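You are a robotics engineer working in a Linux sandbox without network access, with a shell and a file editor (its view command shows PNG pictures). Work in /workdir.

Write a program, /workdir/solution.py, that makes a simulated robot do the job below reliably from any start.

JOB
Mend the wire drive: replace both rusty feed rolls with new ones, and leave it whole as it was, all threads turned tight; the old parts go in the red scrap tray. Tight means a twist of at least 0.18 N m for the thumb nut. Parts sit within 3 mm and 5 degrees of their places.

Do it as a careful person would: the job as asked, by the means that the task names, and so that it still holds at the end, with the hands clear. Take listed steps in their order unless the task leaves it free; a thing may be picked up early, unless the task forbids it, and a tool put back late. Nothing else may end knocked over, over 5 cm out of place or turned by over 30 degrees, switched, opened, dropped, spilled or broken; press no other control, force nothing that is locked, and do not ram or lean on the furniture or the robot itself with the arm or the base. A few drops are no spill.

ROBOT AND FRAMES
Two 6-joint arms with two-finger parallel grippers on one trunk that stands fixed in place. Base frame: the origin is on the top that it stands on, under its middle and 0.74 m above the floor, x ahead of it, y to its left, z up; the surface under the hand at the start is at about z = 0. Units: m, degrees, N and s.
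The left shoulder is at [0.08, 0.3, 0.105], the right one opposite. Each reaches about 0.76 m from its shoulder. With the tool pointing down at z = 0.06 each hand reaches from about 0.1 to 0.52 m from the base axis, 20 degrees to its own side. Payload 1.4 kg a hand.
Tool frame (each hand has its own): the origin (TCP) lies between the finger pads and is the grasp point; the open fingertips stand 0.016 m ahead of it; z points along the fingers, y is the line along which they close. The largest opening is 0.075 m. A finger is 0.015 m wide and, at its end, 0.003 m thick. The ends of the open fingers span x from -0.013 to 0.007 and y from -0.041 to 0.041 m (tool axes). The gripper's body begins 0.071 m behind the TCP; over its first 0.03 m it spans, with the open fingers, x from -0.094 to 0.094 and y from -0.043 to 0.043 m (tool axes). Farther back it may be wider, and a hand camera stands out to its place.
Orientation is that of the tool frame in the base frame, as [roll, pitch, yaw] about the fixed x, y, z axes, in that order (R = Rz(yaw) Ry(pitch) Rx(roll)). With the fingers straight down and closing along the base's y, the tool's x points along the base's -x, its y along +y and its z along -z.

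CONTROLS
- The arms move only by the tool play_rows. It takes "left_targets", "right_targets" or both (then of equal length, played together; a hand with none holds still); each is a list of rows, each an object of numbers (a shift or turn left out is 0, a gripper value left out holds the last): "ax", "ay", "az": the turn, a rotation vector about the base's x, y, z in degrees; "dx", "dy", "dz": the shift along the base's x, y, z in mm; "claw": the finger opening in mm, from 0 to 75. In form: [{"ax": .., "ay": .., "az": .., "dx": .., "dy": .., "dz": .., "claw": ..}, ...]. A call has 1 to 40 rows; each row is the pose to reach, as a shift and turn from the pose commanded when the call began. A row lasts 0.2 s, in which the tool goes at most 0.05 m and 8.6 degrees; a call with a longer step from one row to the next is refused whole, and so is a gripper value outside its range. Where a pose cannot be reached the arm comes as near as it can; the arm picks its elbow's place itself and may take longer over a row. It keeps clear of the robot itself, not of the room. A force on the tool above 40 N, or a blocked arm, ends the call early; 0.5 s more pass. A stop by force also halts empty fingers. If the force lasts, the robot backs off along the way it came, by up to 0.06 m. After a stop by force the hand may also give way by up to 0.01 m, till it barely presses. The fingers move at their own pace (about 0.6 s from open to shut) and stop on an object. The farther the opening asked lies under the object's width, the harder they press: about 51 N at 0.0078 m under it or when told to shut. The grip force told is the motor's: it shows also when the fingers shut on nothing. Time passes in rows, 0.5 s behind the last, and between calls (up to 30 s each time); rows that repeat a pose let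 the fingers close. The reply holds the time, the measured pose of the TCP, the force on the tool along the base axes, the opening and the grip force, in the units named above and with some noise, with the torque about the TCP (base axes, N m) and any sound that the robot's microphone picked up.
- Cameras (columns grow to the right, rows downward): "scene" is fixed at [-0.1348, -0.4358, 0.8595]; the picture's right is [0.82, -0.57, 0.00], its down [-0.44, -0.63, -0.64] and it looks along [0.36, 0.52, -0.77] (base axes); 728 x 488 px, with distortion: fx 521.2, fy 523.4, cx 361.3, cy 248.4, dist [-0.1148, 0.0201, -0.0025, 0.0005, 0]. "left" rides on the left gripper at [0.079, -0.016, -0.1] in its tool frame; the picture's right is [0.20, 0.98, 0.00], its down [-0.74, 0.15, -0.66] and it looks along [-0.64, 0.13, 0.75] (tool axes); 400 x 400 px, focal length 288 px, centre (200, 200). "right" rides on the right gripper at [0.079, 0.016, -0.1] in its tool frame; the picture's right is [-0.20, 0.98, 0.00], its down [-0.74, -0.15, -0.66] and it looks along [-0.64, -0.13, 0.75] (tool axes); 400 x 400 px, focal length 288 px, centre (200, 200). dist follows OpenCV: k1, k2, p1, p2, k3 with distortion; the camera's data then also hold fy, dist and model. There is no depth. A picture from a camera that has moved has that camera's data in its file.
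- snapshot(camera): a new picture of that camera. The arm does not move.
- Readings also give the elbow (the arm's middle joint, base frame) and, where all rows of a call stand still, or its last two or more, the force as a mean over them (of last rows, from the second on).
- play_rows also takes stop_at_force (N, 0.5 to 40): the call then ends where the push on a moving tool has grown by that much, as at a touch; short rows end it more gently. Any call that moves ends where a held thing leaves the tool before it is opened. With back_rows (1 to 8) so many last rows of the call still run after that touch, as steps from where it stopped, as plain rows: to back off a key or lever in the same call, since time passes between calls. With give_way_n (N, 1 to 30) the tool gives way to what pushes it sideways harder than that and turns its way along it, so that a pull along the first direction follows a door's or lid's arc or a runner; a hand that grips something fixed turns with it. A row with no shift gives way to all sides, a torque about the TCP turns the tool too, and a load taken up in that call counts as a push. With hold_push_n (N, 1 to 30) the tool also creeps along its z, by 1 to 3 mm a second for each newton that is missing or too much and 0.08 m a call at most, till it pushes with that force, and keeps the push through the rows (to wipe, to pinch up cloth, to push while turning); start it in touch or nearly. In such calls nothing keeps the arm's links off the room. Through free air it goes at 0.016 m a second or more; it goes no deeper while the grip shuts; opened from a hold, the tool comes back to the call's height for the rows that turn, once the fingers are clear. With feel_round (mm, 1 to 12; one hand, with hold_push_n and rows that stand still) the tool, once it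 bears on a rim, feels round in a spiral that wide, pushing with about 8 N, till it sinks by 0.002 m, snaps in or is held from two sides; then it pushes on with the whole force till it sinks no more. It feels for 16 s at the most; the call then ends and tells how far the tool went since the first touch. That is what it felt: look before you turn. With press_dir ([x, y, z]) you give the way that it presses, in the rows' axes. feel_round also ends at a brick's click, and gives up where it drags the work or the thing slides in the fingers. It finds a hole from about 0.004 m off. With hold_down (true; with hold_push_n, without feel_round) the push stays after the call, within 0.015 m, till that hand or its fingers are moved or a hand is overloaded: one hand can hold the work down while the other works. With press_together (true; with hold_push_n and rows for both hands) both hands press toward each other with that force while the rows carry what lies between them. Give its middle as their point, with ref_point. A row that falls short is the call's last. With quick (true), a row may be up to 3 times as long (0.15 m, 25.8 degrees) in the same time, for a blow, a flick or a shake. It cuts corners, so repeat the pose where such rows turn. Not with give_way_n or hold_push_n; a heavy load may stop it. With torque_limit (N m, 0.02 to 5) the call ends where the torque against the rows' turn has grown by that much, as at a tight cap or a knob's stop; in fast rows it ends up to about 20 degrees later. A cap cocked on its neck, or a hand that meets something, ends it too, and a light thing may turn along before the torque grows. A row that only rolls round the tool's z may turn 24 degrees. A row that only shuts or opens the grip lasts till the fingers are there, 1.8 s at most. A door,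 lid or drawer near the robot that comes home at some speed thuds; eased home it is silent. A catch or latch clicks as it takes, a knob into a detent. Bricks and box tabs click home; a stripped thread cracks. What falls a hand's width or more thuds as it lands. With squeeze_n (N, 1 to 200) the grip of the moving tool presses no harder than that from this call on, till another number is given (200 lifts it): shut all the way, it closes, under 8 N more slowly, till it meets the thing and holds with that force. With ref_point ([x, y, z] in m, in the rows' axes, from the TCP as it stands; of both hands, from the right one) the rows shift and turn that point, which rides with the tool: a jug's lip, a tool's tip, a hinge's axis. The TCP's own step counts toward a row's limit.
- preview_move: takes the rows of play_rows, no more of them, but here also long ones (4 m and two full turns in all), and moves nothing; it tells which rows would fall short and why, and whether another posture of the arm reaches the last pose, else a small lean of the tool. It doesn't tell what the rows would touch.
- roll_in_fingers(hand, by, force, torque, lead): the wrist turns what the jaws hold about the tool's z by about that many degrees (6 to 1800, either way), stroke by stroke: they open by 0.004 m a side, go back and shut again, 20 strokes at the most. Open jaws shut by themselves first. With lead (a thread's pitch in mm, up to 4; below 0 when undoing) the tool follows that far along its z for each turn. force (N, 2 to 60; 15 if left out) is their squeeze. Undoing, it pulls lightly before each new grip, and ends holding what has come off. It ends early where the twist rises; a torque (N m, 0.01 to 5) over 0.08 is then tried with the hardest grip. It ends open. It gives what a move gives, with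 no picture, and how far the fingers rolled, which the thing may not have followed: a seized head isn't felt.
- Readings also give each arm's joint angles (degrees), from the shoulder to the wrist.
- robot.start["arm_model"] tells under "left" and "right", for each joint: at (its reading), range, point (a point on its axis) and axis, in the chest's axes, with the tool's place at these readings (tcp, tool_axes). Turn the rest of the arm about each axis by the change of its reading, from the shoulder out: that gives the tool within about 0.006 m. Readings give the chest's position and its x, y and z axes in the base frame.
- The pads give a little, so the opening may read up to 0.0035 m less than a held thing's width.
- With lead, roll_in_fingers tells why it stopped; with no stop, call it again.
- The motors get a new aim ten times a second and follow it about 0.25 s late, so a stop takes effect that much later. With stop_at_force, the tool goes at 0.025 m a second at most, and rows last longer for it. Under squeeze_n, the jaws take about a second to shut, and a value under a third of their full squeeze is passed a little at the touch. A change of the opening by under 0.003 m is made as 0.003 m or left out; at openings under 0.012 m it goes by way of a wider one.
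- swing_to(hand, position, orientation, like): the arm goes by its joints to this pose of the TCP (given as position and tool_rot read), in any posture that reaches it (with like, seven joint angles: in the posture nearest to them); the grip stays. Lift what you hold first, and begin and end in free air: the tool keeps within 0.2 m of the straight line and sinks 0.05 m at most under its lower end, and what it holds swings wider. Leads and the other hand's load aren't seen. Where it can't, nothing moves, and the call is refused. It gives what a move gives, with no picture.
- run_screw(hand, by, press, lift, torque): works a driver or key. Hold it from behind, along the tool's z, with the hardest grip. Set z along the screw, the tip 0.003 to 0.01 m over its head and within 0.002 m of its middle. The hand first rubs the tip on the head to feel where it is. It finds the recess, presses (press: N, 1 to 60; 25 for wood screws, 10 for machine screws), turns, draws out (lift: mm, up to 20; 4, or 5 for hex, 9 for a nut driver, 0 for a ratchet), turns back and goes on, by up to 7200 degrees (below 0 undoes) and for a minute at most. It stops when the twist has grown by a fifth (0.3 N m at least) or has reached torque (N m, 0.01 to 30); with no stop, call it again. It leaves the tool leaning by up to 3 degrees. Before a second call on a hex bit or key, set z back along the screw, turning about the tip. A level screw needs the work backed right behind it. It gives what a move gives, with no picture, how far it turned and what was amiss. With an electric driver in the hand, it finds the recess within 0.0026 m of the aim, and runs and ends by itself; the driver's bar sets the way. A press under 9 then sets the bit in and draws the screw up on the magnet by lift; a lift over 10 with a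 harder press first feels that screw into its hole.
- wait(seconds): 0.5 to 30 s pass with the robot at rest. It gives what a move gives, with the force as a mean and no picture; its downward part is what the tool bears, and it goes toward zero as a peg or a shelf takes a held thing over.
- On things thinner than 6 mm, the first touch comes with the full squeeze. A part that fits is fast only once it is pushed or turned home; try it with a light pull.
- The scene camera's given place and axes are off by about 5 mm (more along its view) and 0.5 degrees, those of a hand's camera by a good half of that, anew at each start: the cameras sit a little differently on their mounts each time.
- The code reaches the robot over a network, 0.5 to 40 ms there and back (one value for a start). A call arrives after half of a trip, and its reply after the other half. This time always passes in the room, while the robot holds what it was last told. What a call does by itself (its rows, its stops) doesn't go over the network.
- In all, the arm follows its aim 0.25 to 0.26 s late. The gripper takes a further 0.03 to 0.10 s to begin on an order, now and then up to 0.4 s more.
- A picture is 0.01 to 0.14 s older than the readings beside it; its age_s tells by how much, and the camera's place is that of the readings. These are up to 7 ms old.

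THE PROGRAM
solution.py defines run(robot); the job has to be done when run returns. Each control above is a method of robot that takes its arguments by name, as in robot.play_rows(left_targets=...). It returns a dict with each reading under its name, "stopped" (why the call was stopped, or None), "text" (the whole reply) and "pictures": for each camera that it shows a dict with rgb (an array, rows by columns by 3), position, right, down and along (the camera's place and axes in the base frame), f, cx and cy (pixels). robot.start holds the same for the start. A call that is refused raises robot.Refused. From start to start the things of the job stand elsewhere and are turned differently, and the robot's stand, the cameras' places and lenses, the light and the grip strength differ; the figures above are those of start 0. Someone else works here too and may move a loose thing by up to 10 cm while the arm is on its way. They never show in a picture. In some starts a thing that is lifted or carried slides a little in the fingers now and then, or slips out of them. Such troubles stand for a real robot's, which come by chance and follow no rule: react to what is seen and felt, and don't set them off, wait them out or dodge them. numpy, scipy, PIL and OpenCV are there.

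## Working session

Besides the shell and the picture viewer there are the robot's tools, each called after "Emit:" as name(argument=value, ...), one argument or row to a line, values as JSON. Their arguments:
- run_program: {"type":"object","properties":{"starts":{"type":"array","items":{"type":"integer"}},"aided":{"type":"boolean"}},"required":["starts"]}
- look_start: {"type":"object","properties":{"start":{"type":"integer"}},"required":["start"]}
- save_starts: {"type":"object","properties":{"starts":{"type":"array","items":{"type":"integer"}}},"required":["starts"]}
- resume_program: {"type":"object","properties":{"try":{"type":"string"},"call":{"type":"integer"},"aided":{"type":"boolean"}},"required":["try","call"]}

Start 0 reads:
t: 0.0
left_position: [0.3965, 0.2969, 0.1101]
left_tool_rot: [-179.8, -1.6, -180.0]
left_contact_force: [0.7, 0.0, 0.1]
left_torque: [0.01, 0.04, 0.0]
left_width: 0.075
left_grip_force: 0.1
left_joint angles: [0.4, 25.9, 0.0, 76.4, 79.4, 89.8, 0.4]
left_elbow: [0.1948, 0.2989, 0.343]
right_position: [0.3985, -0.2968, 0.1178]
right_tool_rot: [179.8, -1.8, -179.8]
right_contact_force: [-0.5, 0.7, 1.1]
right_torque: [-0.01, -0.01, -0.01]
right_width: 0.075
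right_grip_force: 0.0
right_joint angles: [0.4, 26.6, 0.0, 73.6, 81.6, 89.8, 0.2]
right_elbow: [0.1979, -0.2988, 0.3411]
chest position: [-0.0001, 0.0002, 0.105]
chest axes: [[1.0, 0.0, 0.0], [0.0, 1.0, 0.0], [0.0, 0.0, 1.0]]
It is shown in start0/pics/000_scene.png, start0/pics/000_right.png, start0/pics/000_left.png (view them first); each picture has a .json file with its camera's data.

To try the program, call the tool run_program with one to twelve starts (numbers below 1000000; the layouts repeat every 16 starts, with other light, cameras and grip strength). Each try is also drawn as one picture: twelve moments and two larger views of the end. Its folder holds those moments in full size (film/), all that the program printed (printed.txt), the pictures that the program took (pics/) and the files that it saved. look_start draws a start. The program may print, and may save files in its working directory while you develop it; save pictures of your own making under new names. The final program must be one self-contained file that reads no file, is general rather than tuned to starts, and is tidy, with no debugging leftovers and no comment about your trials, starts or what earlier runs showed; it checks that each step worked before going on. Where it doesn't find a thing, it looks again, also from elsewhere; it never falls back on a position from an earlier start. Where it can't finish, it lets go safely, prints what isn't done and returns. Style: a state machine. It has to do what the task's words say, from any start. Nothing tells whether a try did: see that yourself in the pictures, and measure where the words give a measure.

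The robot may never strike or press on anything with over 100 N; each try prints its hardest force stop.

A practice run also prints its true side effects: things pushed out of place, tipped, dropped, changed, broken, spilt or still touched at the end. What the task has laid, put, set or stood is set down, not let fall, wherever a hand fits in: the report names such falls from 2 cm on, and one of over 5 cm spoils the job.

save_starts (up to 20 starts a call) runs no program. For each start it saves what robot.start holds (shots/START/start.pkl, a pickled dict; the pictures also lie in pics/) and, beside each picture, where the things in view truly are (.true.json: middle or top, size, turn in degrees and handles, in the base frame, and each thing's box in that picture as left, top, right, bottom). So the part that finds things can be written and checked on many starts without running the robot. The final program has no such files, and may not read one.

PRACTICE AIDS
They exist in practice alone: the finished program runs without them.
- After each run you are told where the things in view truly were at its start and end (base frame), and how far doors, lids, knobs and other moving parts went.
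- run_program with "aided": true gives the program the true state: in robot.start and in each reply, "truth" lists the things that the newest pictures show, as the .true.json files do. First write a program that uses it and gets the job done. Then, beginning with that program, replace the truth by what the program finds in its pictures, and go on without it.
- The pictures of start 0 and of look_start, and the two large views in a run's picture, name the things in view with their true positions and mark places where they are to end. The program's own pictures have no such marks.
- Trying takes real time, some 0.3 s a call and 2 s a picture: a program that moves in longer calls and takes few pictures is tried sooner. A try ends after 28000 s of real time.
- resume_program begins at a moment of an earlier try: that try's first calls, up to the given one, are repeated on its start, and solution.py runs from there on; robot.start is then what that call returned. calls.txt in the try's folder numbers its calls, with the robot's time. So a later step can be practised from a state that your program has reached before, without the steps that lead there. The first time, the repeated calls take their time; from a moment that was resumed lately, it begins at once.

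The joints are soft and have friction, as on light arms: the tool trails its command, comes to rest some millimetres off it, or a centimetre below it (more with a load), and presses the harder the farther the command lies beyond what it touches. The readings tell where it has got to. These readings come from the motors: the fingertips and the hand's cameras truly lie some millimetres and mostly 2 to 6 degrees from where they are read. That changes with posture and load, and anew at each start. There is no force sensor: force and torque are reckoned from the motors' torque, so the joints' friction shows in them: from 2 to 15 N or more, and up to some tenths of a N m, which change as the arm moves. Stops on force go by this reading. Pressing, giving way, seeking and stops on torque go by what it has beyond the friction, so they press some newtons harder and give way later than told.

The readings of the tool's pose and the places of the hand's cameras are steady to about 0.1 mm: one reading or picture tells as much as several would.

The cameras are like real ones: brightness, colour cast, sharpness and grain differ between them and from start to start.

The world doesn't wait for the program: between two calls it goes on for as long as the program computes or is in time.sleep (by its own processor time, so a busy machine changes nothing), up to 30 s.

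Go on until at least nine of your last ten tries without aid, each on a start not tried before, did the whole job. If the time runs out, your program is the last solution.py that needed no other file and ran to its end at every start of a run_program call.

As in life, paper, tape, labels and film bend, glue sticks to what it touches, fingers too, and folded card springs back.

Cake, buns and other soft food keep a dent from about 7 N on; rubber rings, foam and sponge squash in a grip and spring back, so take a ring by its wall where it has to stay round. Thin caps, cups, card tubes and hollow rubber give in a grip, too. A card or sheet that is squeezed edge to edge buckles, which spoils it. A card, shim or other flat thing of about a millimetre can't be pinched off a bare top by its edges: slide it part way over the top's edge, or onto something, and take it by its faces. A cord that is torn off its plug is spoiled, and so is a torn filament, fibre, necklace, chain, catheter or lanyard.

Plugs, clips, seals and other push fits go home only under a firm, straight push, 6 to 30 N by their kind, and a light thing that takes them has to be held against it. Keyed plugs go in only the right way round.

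```bash
cd /workdir; ls -laR . | head -50; cat start0/pics/*.json; nproc; free -g; python3 -c "import numpy, scipy, cv2, PIL; print(numpy.__version__, scipy.__version__, cv2.__version__, PIL.__version__)"; python3 --version
```

```text
.:
total 16
drwxr-xr-x  4 agent agent 4096 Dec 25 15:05 .
drwxr-xr-x 22 root  root  4096 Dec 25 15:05 ..
drwxr-xr-x  2 agent agent 4096 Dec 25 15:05 pics
drwxr-xr-x  3 agent agent 4096 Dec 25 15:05 start0

./pics:
total 8
drwxr-xr-x 2 agent agent 4096 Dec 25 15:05 .
drwxr-xr-x 4 agent agent 4096 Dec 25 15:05 ..

./start0:
total 12
drwxr-xr-x 3 agent agent 4096 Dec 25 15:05 .
drwxr-xr-x 4 agent agent 4096 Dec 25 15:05 ..
drwxr-xr-x 2 agent agent 4096 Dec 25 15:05 pics

./start0/pics:
total 900
drwxr-xr-x 2 agent agent   4096 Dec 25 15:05 .
drwxr-xr-x 3 agent agent   4096 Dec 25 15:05 ..
-rw-r--r-- 1 agent agent    198 Jan  1  1970 000_left.json
-rw-r--r-- 1 agent agent 241856 Jan  1  1970 000_left.png
-rw-r--r-- 1 agent agent    199 Jan  1  1970 000_right.json
-rw-r--r-- 1 agent agent 149368 Jan  1  1970 000_right.png
-rw-r--r-- 1 agent agent    279 Jan  1  1970 000_scene.json
-rw-r--r-- 1 agent agent 502857 Jan  1  1970 000_scene.png
{"position": [0.3218, 0.2807, 0.2125], "right": [-0.2035, 0.9791, 0.0005], "down": [0.7559, 0.1568, 0.6358], "along": [0.6223, 0.1298, -0.7719], "f": 287.9, "cx": 200.0, "cy": 200.0, "age_s": 0.029}{"position": [0.3242, -0.2807, 0.2214], "right": [0.1992, 0.9799, -0.0045], "down": [0.7589, -0.1513, 0.6334], "along": [0.62, -0.1296, -0.7738], "f": 287.9, "cx": 200.0, "cy": 200.0, "age_s": 0.033}{"position": [-0.1348, -0.4358, 0.8595], "right": [0.8196, -0.5729, 0.0], "down": [-0.4419, -0.6322, -0.6364], "along": [0.3646, 0.5216, -0.7713], "f": 521.2, "cx": 361.3, "cy": 248.4, "fy": 523.4, "dist": [-0.1148, 0.0201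, -0.0025, 0.0005, 0], "model": "radial", "age_s": 0.043}2
               total        used        free      shared  buff/cache   available
Mem:               3           0           3           0           0           3
Swap:              0           0           0
2.3.5 1.16.1 4.12.0 12.3.0
Python 3.13.15
```

View /workdir/start0/pics/000_scene.png

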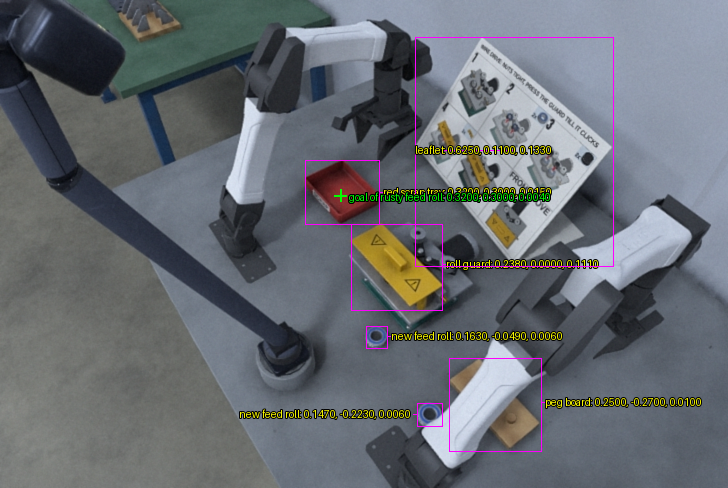

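View /workdir/start0/pics/000_right.png

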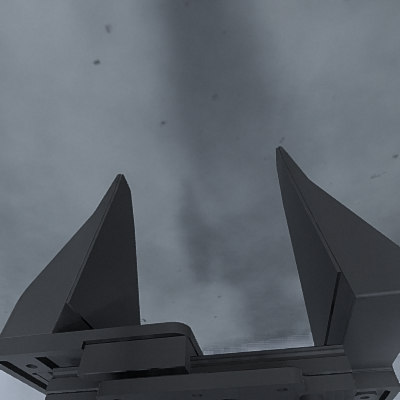

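View /workdir/start0/pics/000_left.png

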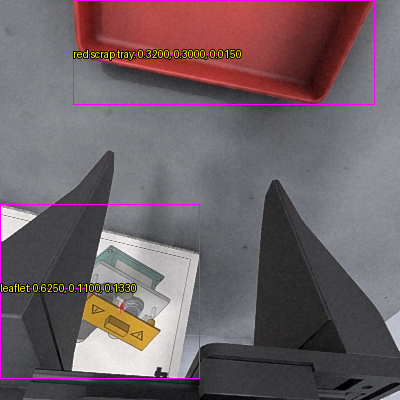

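Emit:
save_starts(
  starts=[0,1,2,3,4,5,6,7,8,9,10,11,12,13,14,15],
)

```text
shots/0: start.pkl, pics/000_scene.true.json, pics/000_right.true.json, pics/000_left.true.json
shots/1: start.pkl, pics/000_scene.true.json, pics/000_right.true.json, pics/000_left.true.json
shots/2: start.pkl, pics/000_scene.true.json, pics/000_right.true.json, pics/000_left.true.json
shots/3: start.pkl, pics/000_scene.true.json, pics/000_right.true.json, pics/000_left.true.json
shots/4: start.pkl, pics/000_scene.true.json, pics/000_right.true.json, pics/000_left.true.json
shots/5: start.pkl, pics/000_scene.true.json, pics/000_right.true.json, pics/000_left.true.json
shots/6: start.pkl, pics/000_scene.true.json, pics/000_right.true.json, pics/000_left.true.json
shots/7: start.pkl, pics/000_scene.true.json, pics/000_right.true.json, pics/000_left.true.json
shots/8: start.pkl, pics/000_scene.true.json, pics/000_right.true.json, pics/000_left.true.json
shots/9: start.pkl, pics/000_scene.true.json, pics/000_right.true.json, pics/000_left.true.json
shots/10: start.pkl, pics/000_scene.true.json, pics/000_right.true.json, pics/000_left.true.json
shots/11: start.pkl, pics/000_scene.true.json, pics/000_right.true.json, pics/000_left.true.json
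shots/12: start.pkl, pics/000_scene.true.json, pics/000_right.true.json, pics/000_left.true.json
shots/13: start.pkl, pics/000_scene.true.json, pics/000_right.true.json, pics/000_left.true.json
shots/14: start.pkl, pics/000_scene.true.json, pics/000_right.true.json, pics/000_left.true.json
shots/15: start.pkl, pics/000_scene.true.json, pics/000_right.true.json, pics/000_left.true.json
```

```bash
cd /workdir; ls -R shots | head -40; cat shots/0/pics/*.true.json
```

```text
shots:
0
1
10
11
12
13
14
15
2
3
4
5
6
7
8
9

shots/0:
pics
start.pkl

shots/0/pics:
000_left.json
000_left.png
000_left.true.json
000_right.json
000_right.png
000_right.true.json
000_scene.json
000_scene.png
000_scene.true.json

shots/1:
pics
start.pkl

shots/1/pics:
000_left.json
000_left.png
{"time_s": 0.0, "things": [{"name": "new feed roll", "centre": [0.147, -0.223, 0.006], "size": [0.04, 0.04, 0.012], "yaw": -41.0, "tilt": 0, "foot_top_z": [0.0, 0.012]}, {"name": "new feed roll", "centre": [0.163, -0.049, 0.006], "size": [0.04, 0.04, 0.012], "yaw": 6.0, "tilt": 0, "foot_top_z": [0.0, 0.012]}, {"name": "roll guard", "centre": [0.238, 0.0, 0.111], "size": [0.176, 0.072, 0.066], "yaw": -90.0, "tilt": 0, "foot_top_z": [0.078, 0.144]}, {"name": "scrap", "top": [0.32, 0.3, 0.004], "size": [0.144, 0.104], "yaw": -90.0}, {"name": "red scrap tray", "centre": [0.32, 0.3, 0.015], "size": [0.15, 0.11, 0.03], "yaw": -90.0, "tilt": 0, "foot_top_z": [0.0, 0.03], "box": [73, 0, 374, 104]}, {"name": "peg board", "centre": [0.25, -0.27, 0.01], "size": [0.15, 0.07, 0.02], "yaw": -90.0, "tilt": 0, "foot_top_z": [0.0, 0.02]}, {"name": "leaflet", "centre": [0.625, 0.11, 0.133], "size": [0.42, 0.193, 0.265], "yaw": -100.0, "tilt": 0, "foot_top_z": [0.0, 0.265], "box": [0, 204, 199, 378]}]}{"time_s": 0.0, "things": [{"name":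 "new feed roll", "centre": [0.147, -0.223, 0.006], "size": [0.04, 0.04, 0.012], "yaw": -41.0, "tilt": 0, "foot_top_z": [0.0, 0.012]}, {"name": "new feed roll", "centre": [0.163, -0.049, 0.006], "size": [0.04, 0.04, 0.012], "yaw": 6.0, "tilt": 0, "foot_top_z": [0.0, 0.012]}, {"name": "roll guard", "centre": [0.238, 0.0, 0.111], "size": [0.176, 0.072, 0.066], "yaw": -90.0, "tilt": 0, "foot_top_z": [0.078, 0.144]}, {"name": "scrap", "top": [0.32, 0.3, 0.004], "size": [0.144, 0.104], "yaw": -90.0}, {"name": "red scrap tray", "centre": [0.32, 0.3, 0.015], "size": [0.15, 0.11, 0.03], "yaw": -90.0, "tilt": 0, "foot_top_z": [0.0, 0.03]}, {"name": "peg board", "centre": [0.25, -0.27, 0.01], "size": [0.15, 0.07, 0.02], "yaw": -90.0, "tilt": 0, "foot_top_z": [0.0, 0.02]}, {"name": "leaflet", "centre": [0.625, 0.11, 0.133], "size": [0.42, 0.193, 0.265], "yaw": -100.0, "tilt": 0, "foot_top_z": [0.0, 0.265]}]}{"time_s": 0.0, "things": [{"name": "new feed roll", "centre": [0.147, -0.223, 0.006], "size": [0.04, 0.04, 0.012], "yaw": -41.0, "tilt": 0, "foot_top_z": [0.0, 0.012], "box": [417, 403, 442, 426]}, {"name": "new feed roll", "centre": [0.163, -0.049, 0.006], "size": [0.04, 0.04, 0.012], "yaw": 6.0, "tilt": 0, "foot_top_z": [0.0, 0.012], "box": [366, 326, 387, 348]}, {"name": "roll guard", "centre": [0.238, 0.0, 0.111], "size": [0.176, 0.072, 0.066], "yaw": -90.0, "tilt": 0, "foot_top_z": [0.078, 0.144], "box": [351, 224, 442, 310]}, {"name": "scrap", "top": [0.32, 0.3, 0.004], "size": [0.144, 0.104], "yaw": -90.0}, {"name": "red scrap tray", "centre": [0.32, 0.3, 0.015], "size": [0.15, 0.11, 0.03], "yaw": -90.0, "tilt": 0, "foot_top_z": [0.0, 0.03], "box": [305, 160, 379, 224]}, {"name": "peg board", "centre": [0.25, -0.27, 0.01], "size": [0.15, 0.07, 0.02], "yaw": -90.0, "tilt":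 0, "foot_top_z": [0.0, 0.02], "box": [449, 358, 541, 451]}, {"name": "leaflet", "centre": [0.625, 0.11, 0.133], "size": [0.42, 0.193, 0.265], "yaw": -100.0, "tilt": 0, "foot_top_z": [0.0, 0.265], "box": [415, 37, 613, 266]}]}
```

```bash
cd /workdir; mkdir -p dev; cat > dev/a.py <<'E'
import pickle, json, numpy as np, cv2
d=pickle.load(open('shots/0/start.pkl','rb'))
def show(d,ind=0):
    for k,v in d.items():
        if isinstance(v,dict): print(' '*ind+str(k)); show(v,ind+2)
        elif isinstance(v,np.ndarray): print(' '*ind+k,v.shape)
        else: print(' '*ind+k,repr(v))
show(d)
for s in range(16):
    t=json.load(open(f'shots/{s}/pics/000_scene.true.json'))
    print(s)
    for th in t['things']:
        print('   ',th['name'],th.get('centre',th.get('top')),th['size'],th['yaw'])
ims=[cv2.imread(f'shots/{s}/pics/000_scene.png') for s in range(16)]
for k in range(4):
    a=ims[4*k:4*k+4]
    cv2.imwrite(f'dev/m{k}.png',np.vstack([np.hstack(a[:2]),np.hstack(a[2:])]))
E
python3 dev/a.py
```

```text
stopped None
text 't: 0.0\nleft_position: [0.3965, 0.2969, 0.1101]\nleft_tool_rot: [-179.8, -1.6, -180.0]\nleft_contact_force: [0.7, 0.0, 0.1]\nleft_torque: [0.01, 0.04, 0.0]\nleft_width: 0.075\nleft_grip_force: 0.1\nleft_joint angles: [0.4, 25.9, 0.0, 76.4, 79.4, 89.8, 0.4]\nleft_elbow: [0.1948, 0.2989, 0.343]\nright_position: [0.3985, -0.2968, 0.1178]\nright_tool_rot: [179.8, -1.8, -179.8]\nright_contact_force: [-0.5, 0.7, 1.1]\nright_torque: [-0.01, -0.01, -0.01]\nright_width: 0.075\nright_grip_force: 0.0\nright_joint angles: [0.4, 26.6, 0.0, 73.6, 81.6, 89.8, 0.2]\nright_elbow: [0.1979, -0.2988, 0.3411]\nchest position: [-0.0001, 0.0002, 0.105]\nchest axes: [[1.0, 0.0, 0.0], [0.0, 1.0, 0.0], [0.0, 0.0, 1.0]]'
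t 0.0
left_position [0.3965, 0.2969, 0.1101]
left_tool_rot [-179.8, -1.6, -180.0]
left_contact_force [0.7, 0.0, 0.1]
left_torque [0.01, 0.04, 0.0]
left_width 0.075
left_grip_force 0.1
left_joint angles [0.4, 25.9, 0.0, 76.4, 79.4, 89.8, 0.4]
left_elbow [0.1948, 0.2989, 0.343]
right_position [0.3985, -0.2968, 0.1178]
right_tool_rot [179.8, -1.8, -179.8]
right_contact_force [-0.5, 0.7, 1.1]
right_torque [-0.01, -0.01, -0.01]
right_width 0.075
right_grip_force 0.0
right_joint angles [0.4, 26.6, 0.0, 73.6, 81.6, 89.8, 0.2]
right_elbow [0.1979, -0.2988, 0.3411]
chest position [-0.0001, 0.0002, 0.105]
chest axes [[1.0, 0.0, 0.0], [0.0, 1.0, 0.0], [0.0, 0.0, 1.0]]
pictures
  scene
    position (3,)
    right (3,)
    down (3,)
    along (3,)
    f 521.2
    cx 361.3
    cy 248.4
    fy 523.4
    dist (5,)
    model 'radial'
    age_s 0.043
    rgb (488, 728, 3)
  right
    position (3,)
    right (3,)
    down (3,)
    along (3,)
    f 287.9
    cx 200.0
    cy 200.0
    age_s 0.033
    rgb (400, 400, 3)
  left
    position (3,)
    right (3,)
    down (3,)
    along (3,)
    f 287.9
    cx 200.0
    cy 200.0
    age_s 0.029
    rgb (400, 400, 3)
arm_model
  left
    at [0.4, 25.86, 0.0, 76.38, 79.38, 89.76, 0.42]
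    range [[-148.0, 173.0], [-88.0, 118.0], [0.0, 0.0], [2.0, 175.0], [-88.0, 88.0], [2.0, 178.0], [-118.0, 118.0]]
    point [[0.06, 0.3, -0.0409], [0.08, 0.2998, 0.0], [0.08, 0.2998, 0.0], [0.1951, 0.299, 0.2376], [0.4473, 0.2973, 0.2443], [0.4847, 0.297, 0.1692], [0.4442, 0.2972, 0.135]]
    axis [[0.0, 0.0, -1.0], [0.007, 1.0, 0.0], [0.0, 0.0, 0.0], [0.007, 1.0, 0.0], [0.007, 1.0, 0.0], [0.9996, -0.007, -0.0283], [0.0283, 0.0039, 0.9996]]
    slides [False, False, False, False, False, False, False]
    tcp [0.3965, 0.2966, 0.0053]
    tool_axes [[-0.9996, -0.0004, 0.0283], [-0.0005, 1.0, -0.0039], [-0.0283, -0.0039, -0.9996]]
  right
    at [0.44, 26.64, 0.0, 73.61, 81.6, 89.84, 0.22]
    range [[-148.0, 173.0], [-88.0, 118.0], [0.0, 0.0], [2.0, 175.0], [-88.0, 88.0], [2.0, 178.0], [-118.0, 118.0]]
    point [[0.06, -0.3, -0.0409], [0.08, -0.2998, 0.0], [0.08, -0.2998, 0.0], [0.1983, -0.2989, 0.236], [0.4501, -0.297, 0.2515], [0.4872, -0.2968, 0.1762], [0.4466, -0.297, 0.1422]]
    axis [[0.0, 0.0, 1.0], [-0.0076, 1.0, 0.0], [0.0, 0.0, 0.0], [-0.0076, 1.0, 0.0], [-0.0076, 1.0, 0.0], [-0.9995, -0.0076, 0.0322], [-0.0322, 0.0026, -0.9995]]
    slides [False, False, False, False, False, False, False]
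    tcp [0.3984, -0.2968, 0.0127]
    tool_axes [[-0.9995, -0.0037, 0.0322], [-0.0037, 1.0, 0.0027], [-0.0322, 0.0026, -0.9995]]
0
    new feed roll [0.147, -0.223, 0.006] [0.04, 0.04, 0.012] -41.0
    new feed roll [0.163, -0.049, 0.006] [0.04, 0.04, 0.012] 6.0
    roll guard [0.238, 0.0, 0.111] [0.176, 0.072, 0.066] -90.0
    scrap [0.32, 0.3, 0.004] [0.144, 0.104] -90.0
    red scrap tray [0.32, 0.3, 0.015] [0.15, 0.11, 0.03] -90.0
    peg board [0.25, -0.27, 0.01] [0.15, 0.07, 0.02] -90.0
    leaflet [0.625, 0.11, 0.133] [0.42, 0.193, 0.265] -100.0
1
    new feed roll [0.433, -0.29, 0.006] [0.04, 0.04, 0.012] 124.0
    new feed roll [0.286, -0.463, 0.006] [0.04, 0.04, 0.012] -33.0
    roll guard [0.288, -0.05, 0.111] [0.176, 0.072, 0.066] -90.0
    scrap [0.37, 0.25, 0.004] [0.144, 0.104] -90.0
    red scrap tray [0.37, 0.25, 0.015] [0.15, 0.11, 0.03] -90.0
    peg board [0.3, -0.32, 0.01] [0.15, 0.07, 0.02] -90.0
    leaflet [0.67, -0.036, 0.133] [0.42, 0.193, 0.265] -96.0
2
    new feed roll [0.278, -0.081, 0.013] [0.04, 0.04, 0.012] -5.0
    new feed roll [0.101, 0.072, 0.006] [0.04, 0.04, 0.012] 56.0
    roll guard [0.188, 0.05, 0.111] [0.176, 0.072, 0.066] -90.0
    scrap [0.27, 0.35, 0.004] [0.144, 0.104] -90.0
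    red scrap tray [0.27, 0.35, 0.015] [0.15, 0.11, 0.03] -90.0
    peg board [0.278, -0.174, 0.01] [0.15, 0.07, 0.02] -67.0
    leaflet [0.554, 0.157, 0.133] [0.42, 0.193, 0.265] -88.0
3
    new feed roll [0.427, -0.239, 0.006] [0.04, 0.04, 0.012] 134.0
    new feed roll [0.227, -0.132, 0.006] [0.04, 0.04, 0.012] -162.0
    roll guard [0.288, 0.0, 0.111] [0.176, 0.072, 0.066] -90.0
    rusty feed roll [0.304, 0.033, 0.096] [0.04, 0.04, 0.012] -90.0
    rusty feed roll [0.304, -0.033, 0.096] [0.04, 0.04, 0.012] -90.0
    scrap [0.37, 0.3, 0.004] [0.144, 0.104] -90.0
    red scrap tray [0.37, 0.3, 0.015] [0.15, 0.11, 0.03] -90.0
    peg board [0.3, -0.27, 0.01] [0.15, 0.07, 0.02] -90.0
    leaflet [0.628, 0.013, 0.133] [0.42, 0.193, 0.265] -105.0
4
    new feed roll [0.213, -0.101, 0.006] [0.04, 0.04, 0.012] 35.0
    new feed roll [0.172, -0.007, 0.006] [0.04, 0.04, 0.012] 85.0
    roll guard [0.238, 0.05, 0.111] [0.176, 0.072, 0.066] -90.0
    rusty feed roll [0.254, 0.017, 0.096] [0.04, 0.04, 0.012] -90.0
    scrap [0.32, 0.35, 0.004] [0.144, 0.104] -90.0
    red scrap tray [0.32, 0.35, 0.015] [0.15, 0.11, 0.03] -90.0
    peg board [0.25, -0.22, 0.01] [0.15, 0.07, 0.02] -90.0
    leaflet [0.55, -0.02, 0.133] [0.42, 0.193, 0.265] -99.0
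5
    new feed roll [0.274, -0.376, 0.006] [0.04, 0.04, 0.012] -124.0
    new feed roll [0.457, -0.363, 0.014] [0.04, 0.04, 0.012] -132.0
    roll guard [0.288, -0.1, 0.111] [0.176, 0.072, 0.066] -90.0
    scrap [0.37, 0.2, 0.004] [0.144, 0.104] -90.0
    peg board [0.409, -0.344, 0.01] [0.15, 0.07, 0.02] -83.0
    red scrap tray [0.37, 0.2, 0.015] [0.15, 0.11, 0.03] -90.0
    leaflet [0.609, 0.008, 0.133] [0.42, 0.193, 0.265] -72.0
6
    new feed roll [0.21, -0.126, 0.006] [0.04, 0.04, 0.012] -48.0
    new feed roll [0.46, -0.191, 0.006] [0.04, 0.04, 0.012] -32.0
    thumb nut [0.304, -0.067, 0.111] [0.029, 0.029, 0.017] -90.0
    thumb nut [0.304, -0.133, 0.111] [0.029, 0.029, 0.017] -90.0
    roll guard [0.288, -0.1, 0.111] [0.176, 0.072, 0.066] -90.0
    rusty feed roll [0.304, -0.067, 0.096] [0.04, 0.04, 0.012] -90.0
    rusty feed roll [0.304, -0.133, 0.096] [0.04, 0.04, 0.012] -90.0
    scrap [0.37, 0.2, 0.004] [0.144, 0.104] -90.0
    red scrap tray [0.37, 0.2, 0.015] [0.15, 0.11, 0.03] -90.0
    peg board [0.3, -0.37, 0.01] [0.15, 0.07, 0.02] -90.0
    leaflet [0.671, -0.204, 0.133] [0.42, 0.193, 0.265] -86.0
7
    new feed roll [0.236, -0.023, 0.006] [0.04, 0.04, 0.012] 72.0
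    new feed roll [0.114, -0.113, 0.006] [0.04, 0.04, 0.012] 166.0
    roll guard [0.288, 0.1, 0.111] [0.176, 0.072, 0.066] -90.0
    scrap [0.37, 0.4, 0.004] [0.144, 0.104] -90.0
    red scrap tray [0.37, 0.4, 0.015] [0.15, 0.11, 0.03] -90.0
    peg board [0.3, -0.17, 0.01] [0.15, 0.07, 0.02] -90.0
    leaflet [0.622, 0.18, 0.133] [0.42, 0.193, 0.265] -76.0
8
    new feed roll [0.297, -0.144, 0.006] [0.04, 0.04, 0.012] -52.0
    new feed roll [0.086, -0.119, 0.006] [0.04, 0.04, 0.012] 172.0
    roll guard [0.188, 0.0, 0.111] [0.176, 0.072, 0.066] -90.0
    scrap [0.27, 0.3, 0.004] [0.144, 0.104] -90.0
    red scrap tray [0.27, 0.3, 0.015] [0.15, 0.11, 0.03] -90.0
    peg board [0.2, -0.27, 0.01] [0.15, 0.07, 0.02] -90.0
    leaflet [0.552, 0.015, 0.133] [0.42, 0.193, 0.265] -94.0
9
    new feed roll [0.363, -0.272, 0.006] [0.04, 0.04, 0.012] 119.0
    new feed roll [0.242, -0.208, 0.018] [0.04, 0.04, 0.012] 42.0
    roll guard [0.288, -0.05, 0.111] [0.176, 0.072, 0.066] -90.0
    scrap [0.37, 0.25, 0.004] [0.144, 0.104] -90.0
    red scrap tray [0.37, 0.25, 0.015] [0.15, 0.11, 0.03] -90.0
    peg board [0.189, -0.23, 0.01] [0.15, 0.07, 0.02] -124.0
    leaflet [0.642, -0.156, 0.133] [0.42, 0.193, 0.265] -87.0
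10
    new feed roll [0.183, -0.173, 0.006] [0.04, 0.04, 0.012] -104.0
    new feed roll [0.427, -0.313, 0.006] [0.04, 0.04, 0.012] 27.0
    roll guard [0.288, -0.1, 0.111] [0.176, 0.072, 0.066] -90.0
    scrap [0.37, 0.2, 0.004] [0.144, 0.104] -90.0
    red scrap tray [0.37, 0.2, 0.015] [0.15, 0.11, 0.03] -90.0
    peg board [0.3, -0.37, 0.01] [0.15, 0.07, 0.02] -90.0
    leaflet [0.617, -0.047, 0.133] [0.42, 0.193, 0.265] -93.0
11
    roll guard [0.188, 0.1, 0.111] [0.176, 0.072, 0.066] -90.0
    scrap [0.27, 0.4, 0.004] [0.144, 0.104] -90.0
    red scrap tray [0.27, 0.4, 0.015] [0.15, 0.11, 0.03] -90.0
    peg board [0.2, -0.17, 0.01] [0.15, 0.07, 0.02] -90.0
    leaflet [0.54, 0.025, 0.133] [0.42, 0.193, 0.265] -82.0
12
    new feed roll [0.221, -0.29, 0.006] [0.04, 0.04, 0.012] 75.0
    new feed roll [0.285, -0.234, 0.006] [0.04, 0.04, 0.012] 87.0
    roll guard [0.288, -0.1, 0.111] [0.176, 0.072, 0.066] -90.0
    rusty feed roll [0.304, -0.067, 0.096] [0.04, 0.04, 0.012] -90.0
    rusty feed roll [0.304, -0.133, 0.096] [0.04, 0.04, 0.012] -90.0
    scrap [0.37, 0.2, 0.004] [0.144, 0.104] -90.0
    red scrap tray [0.37, 0.2, 0.015] [0.15, 0.11, 0.03] -90.0
    peg board [0.3, -0.37, 0.01] [0.15, 0.07, 0.02] -90.0
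    leaflet [0.656, -0.046, 0.133] [0.42, 0.193, 0.265] -91.0
13
    new feed roll [0.357, -0.3, 0.018] [0.04, 0.04, 0.012] -49.0
    new feed roll [0.393, -0.416, 0.006] [0.04, 0.04, 0.012] -117.0
    roll guard [0.288, -0.1, 0.111] [0.176, 0.072, 0.066] -90.0
    scrap [0.37, 0.2, 0.004] [0.144, 0.104] -90.0
    peg board [0.322, -0.291, 0.01] [0.15, 0.07, 0.02] -130.0
    red scrap tray [0.37, 0.2, 0.015] [0.15, 0.11, 0.03] -90.0
    leaflet [0.629, -0.021, 0.133] [0.42, 0.193, 0.265] -88.0
14
    new feed roll [0.185, -0.064, 0.006] [0.04, 0.04, 0.012] -102.0
    roll guard [0.288, 0.0, 0.111] [0.176, 0.072, 0.066] -90.0
    scrap [0.37, 0.3, 0.004] [0.144, 0.104] -90.0
    red scrap tray [0.37, 0.3, 0.015] [0.15, 0.11, 0.03] -90.0
    peg board [0.3, -0.27, 0.01] [0.15, 0.07, 0.02] -90.0
    leaflet [0.622, -0.102, 0.133] [0.42, 0.193, 0.265] -83.0
15
    new feed roll [0.418, -0.259, 0.006] [0.04, 0.04, 0.012] -73.0
    new feed roll [0.118, -0.153, 0.006] [0.04, 0.04, 0.012] -52.0
    roll guard [0.288, 0.0, 0.111] [0.176, 0.072, 0.066] -90.0
    scrap [0.37, 0.3, 0.004] [0.144, 0.104] -90.0
    red scrap tray [0.37, 0.3, 0.015] [0.15, 0.11, 0.03] -90.0
    peg board [0.3, -0.27, 0.01] [0.15, 0.07, 0.02] -90.0
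    leaflet [0.66, -0.102, 0.133] [0.42, 0.193, 0.265] -90.0
```

View /workdir/dev/m0.png

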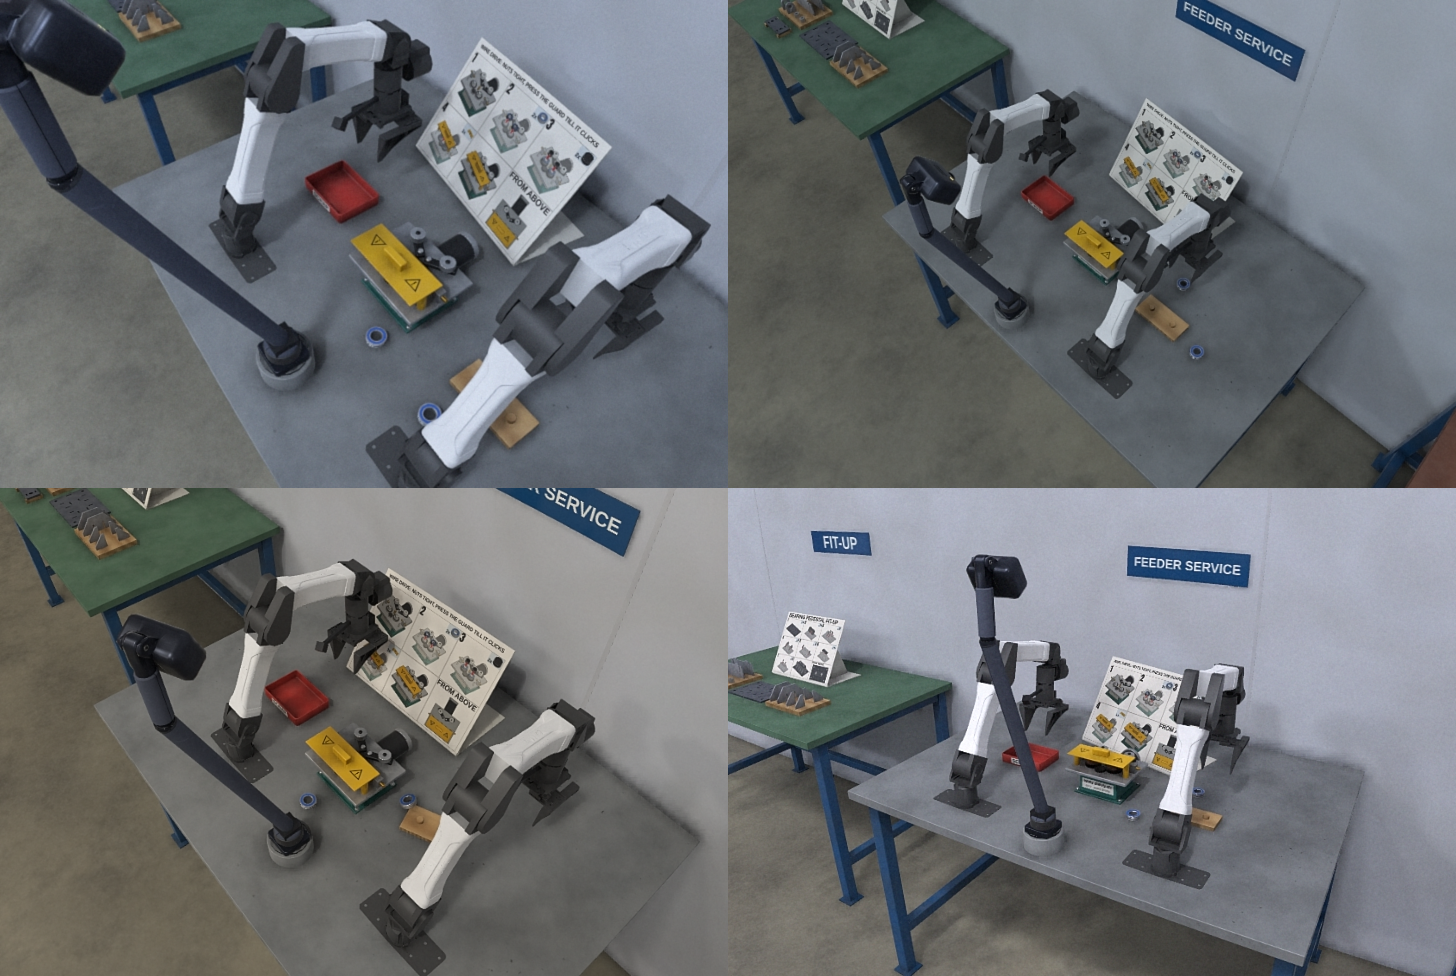

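View /workdir/dev/m1.png

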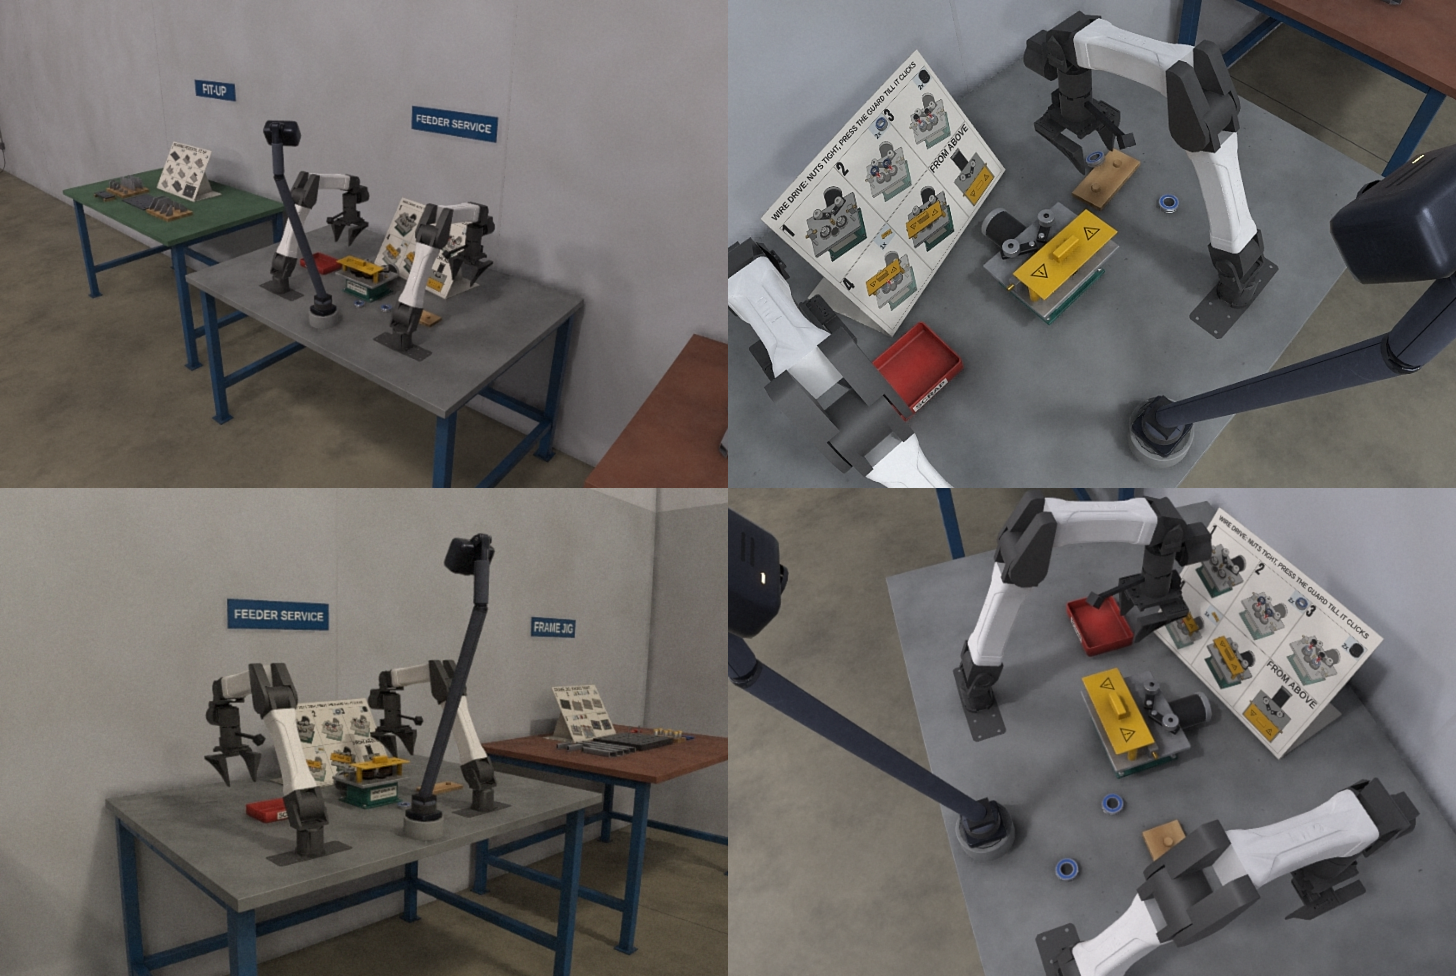

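View /workdir/dev/m2.png

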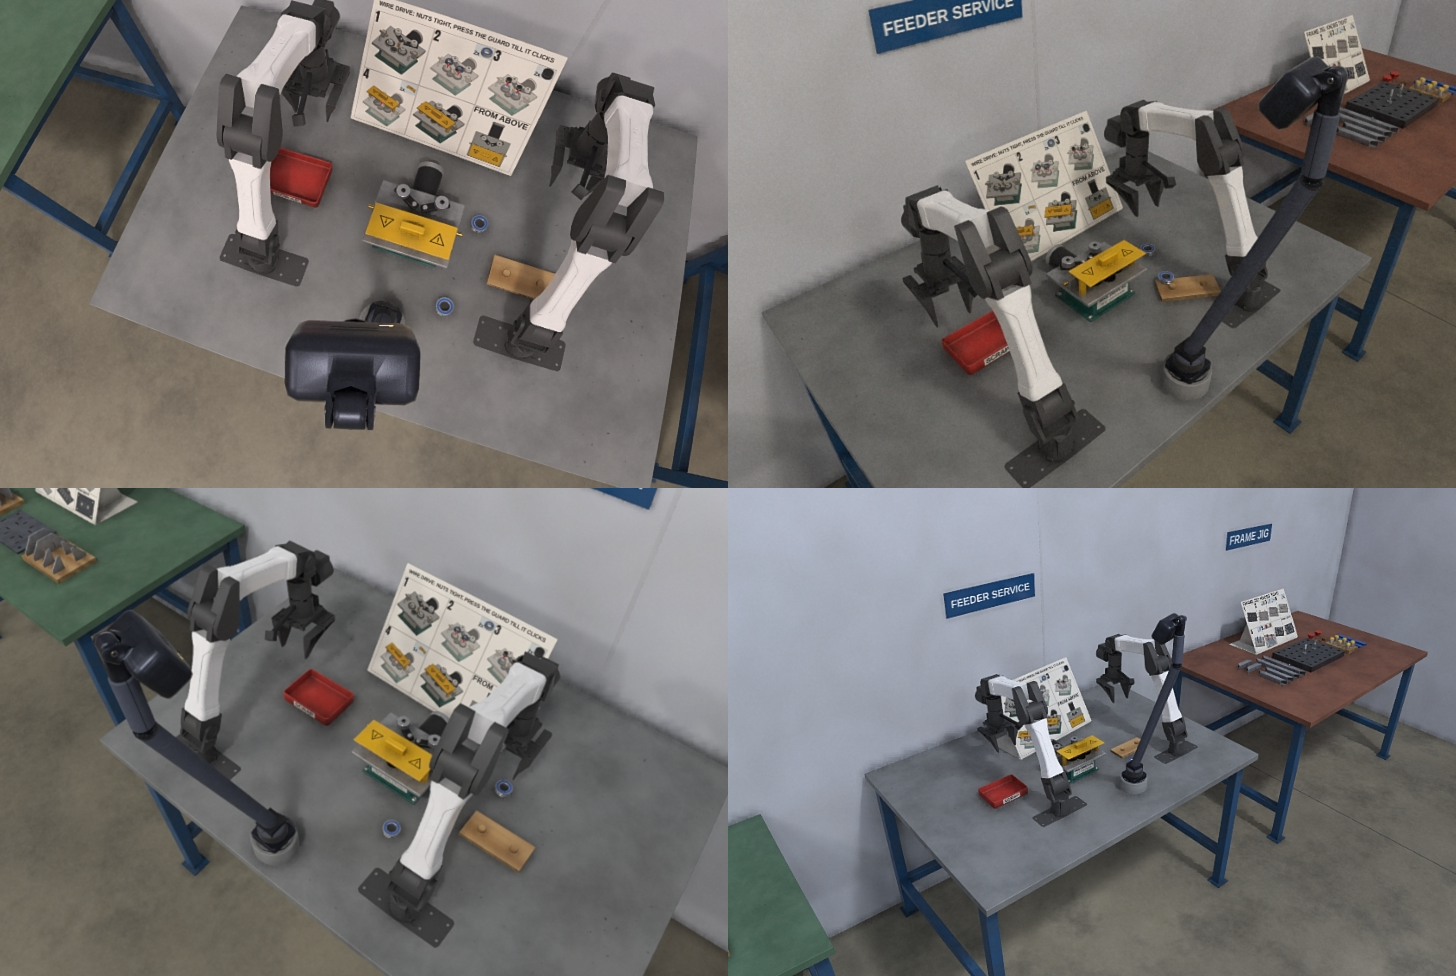

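View /workdir/dev/m3.png

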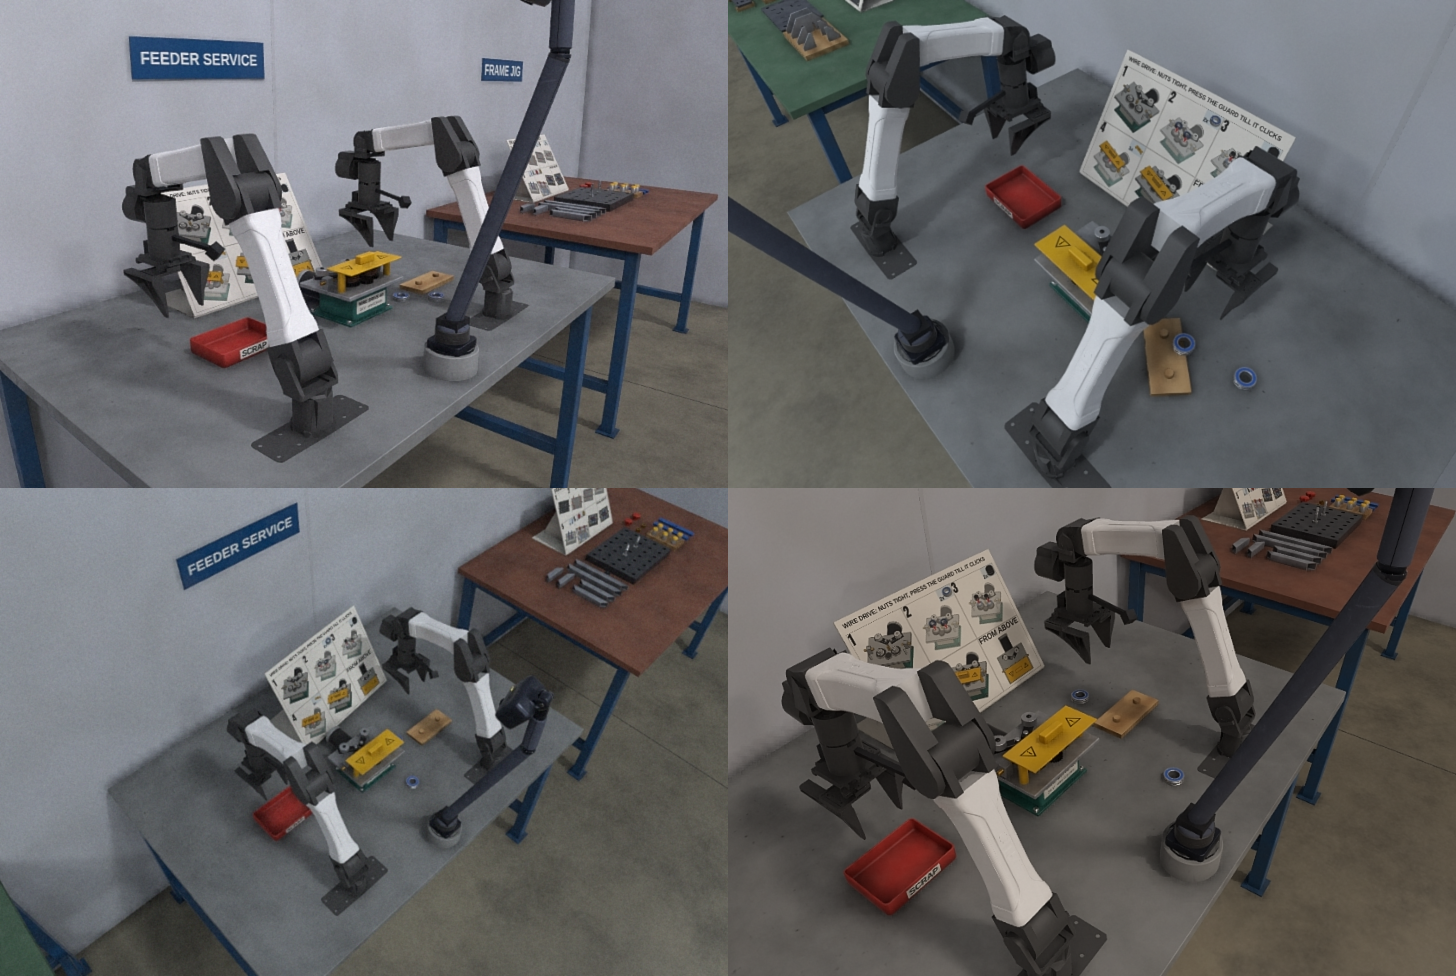

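```bash
cd /workdir; cat > dev/crop.py <<'E'
import sys, cv2
f,x0,y0,x1,y1,s=sys.argv[1],*map(int,sys.argv[2:7])
im=cv2.imread(f)[y0:y1,x0:x1]
cv2.imwrite(sys.argv[7] if len(sys.argv)>7 else 'dev/crop.png',cv2.resize(im,None,fx=s,fy=s,interpolation=cv2.INTER_CUBIC))
E
python3 dev/crop.py shots/5/pics/000_scene.png 20 40 420 340 3 dev/c1.png; python3 dev/crop.py shots/8/pics/000_scene.png 340 0 580 280 4 dev/c2.png; python3 dev/crop.py shots/12/pics/000_scene.png 280 230 470 340 6 dev/c3.png
```

```text
(no output)
```

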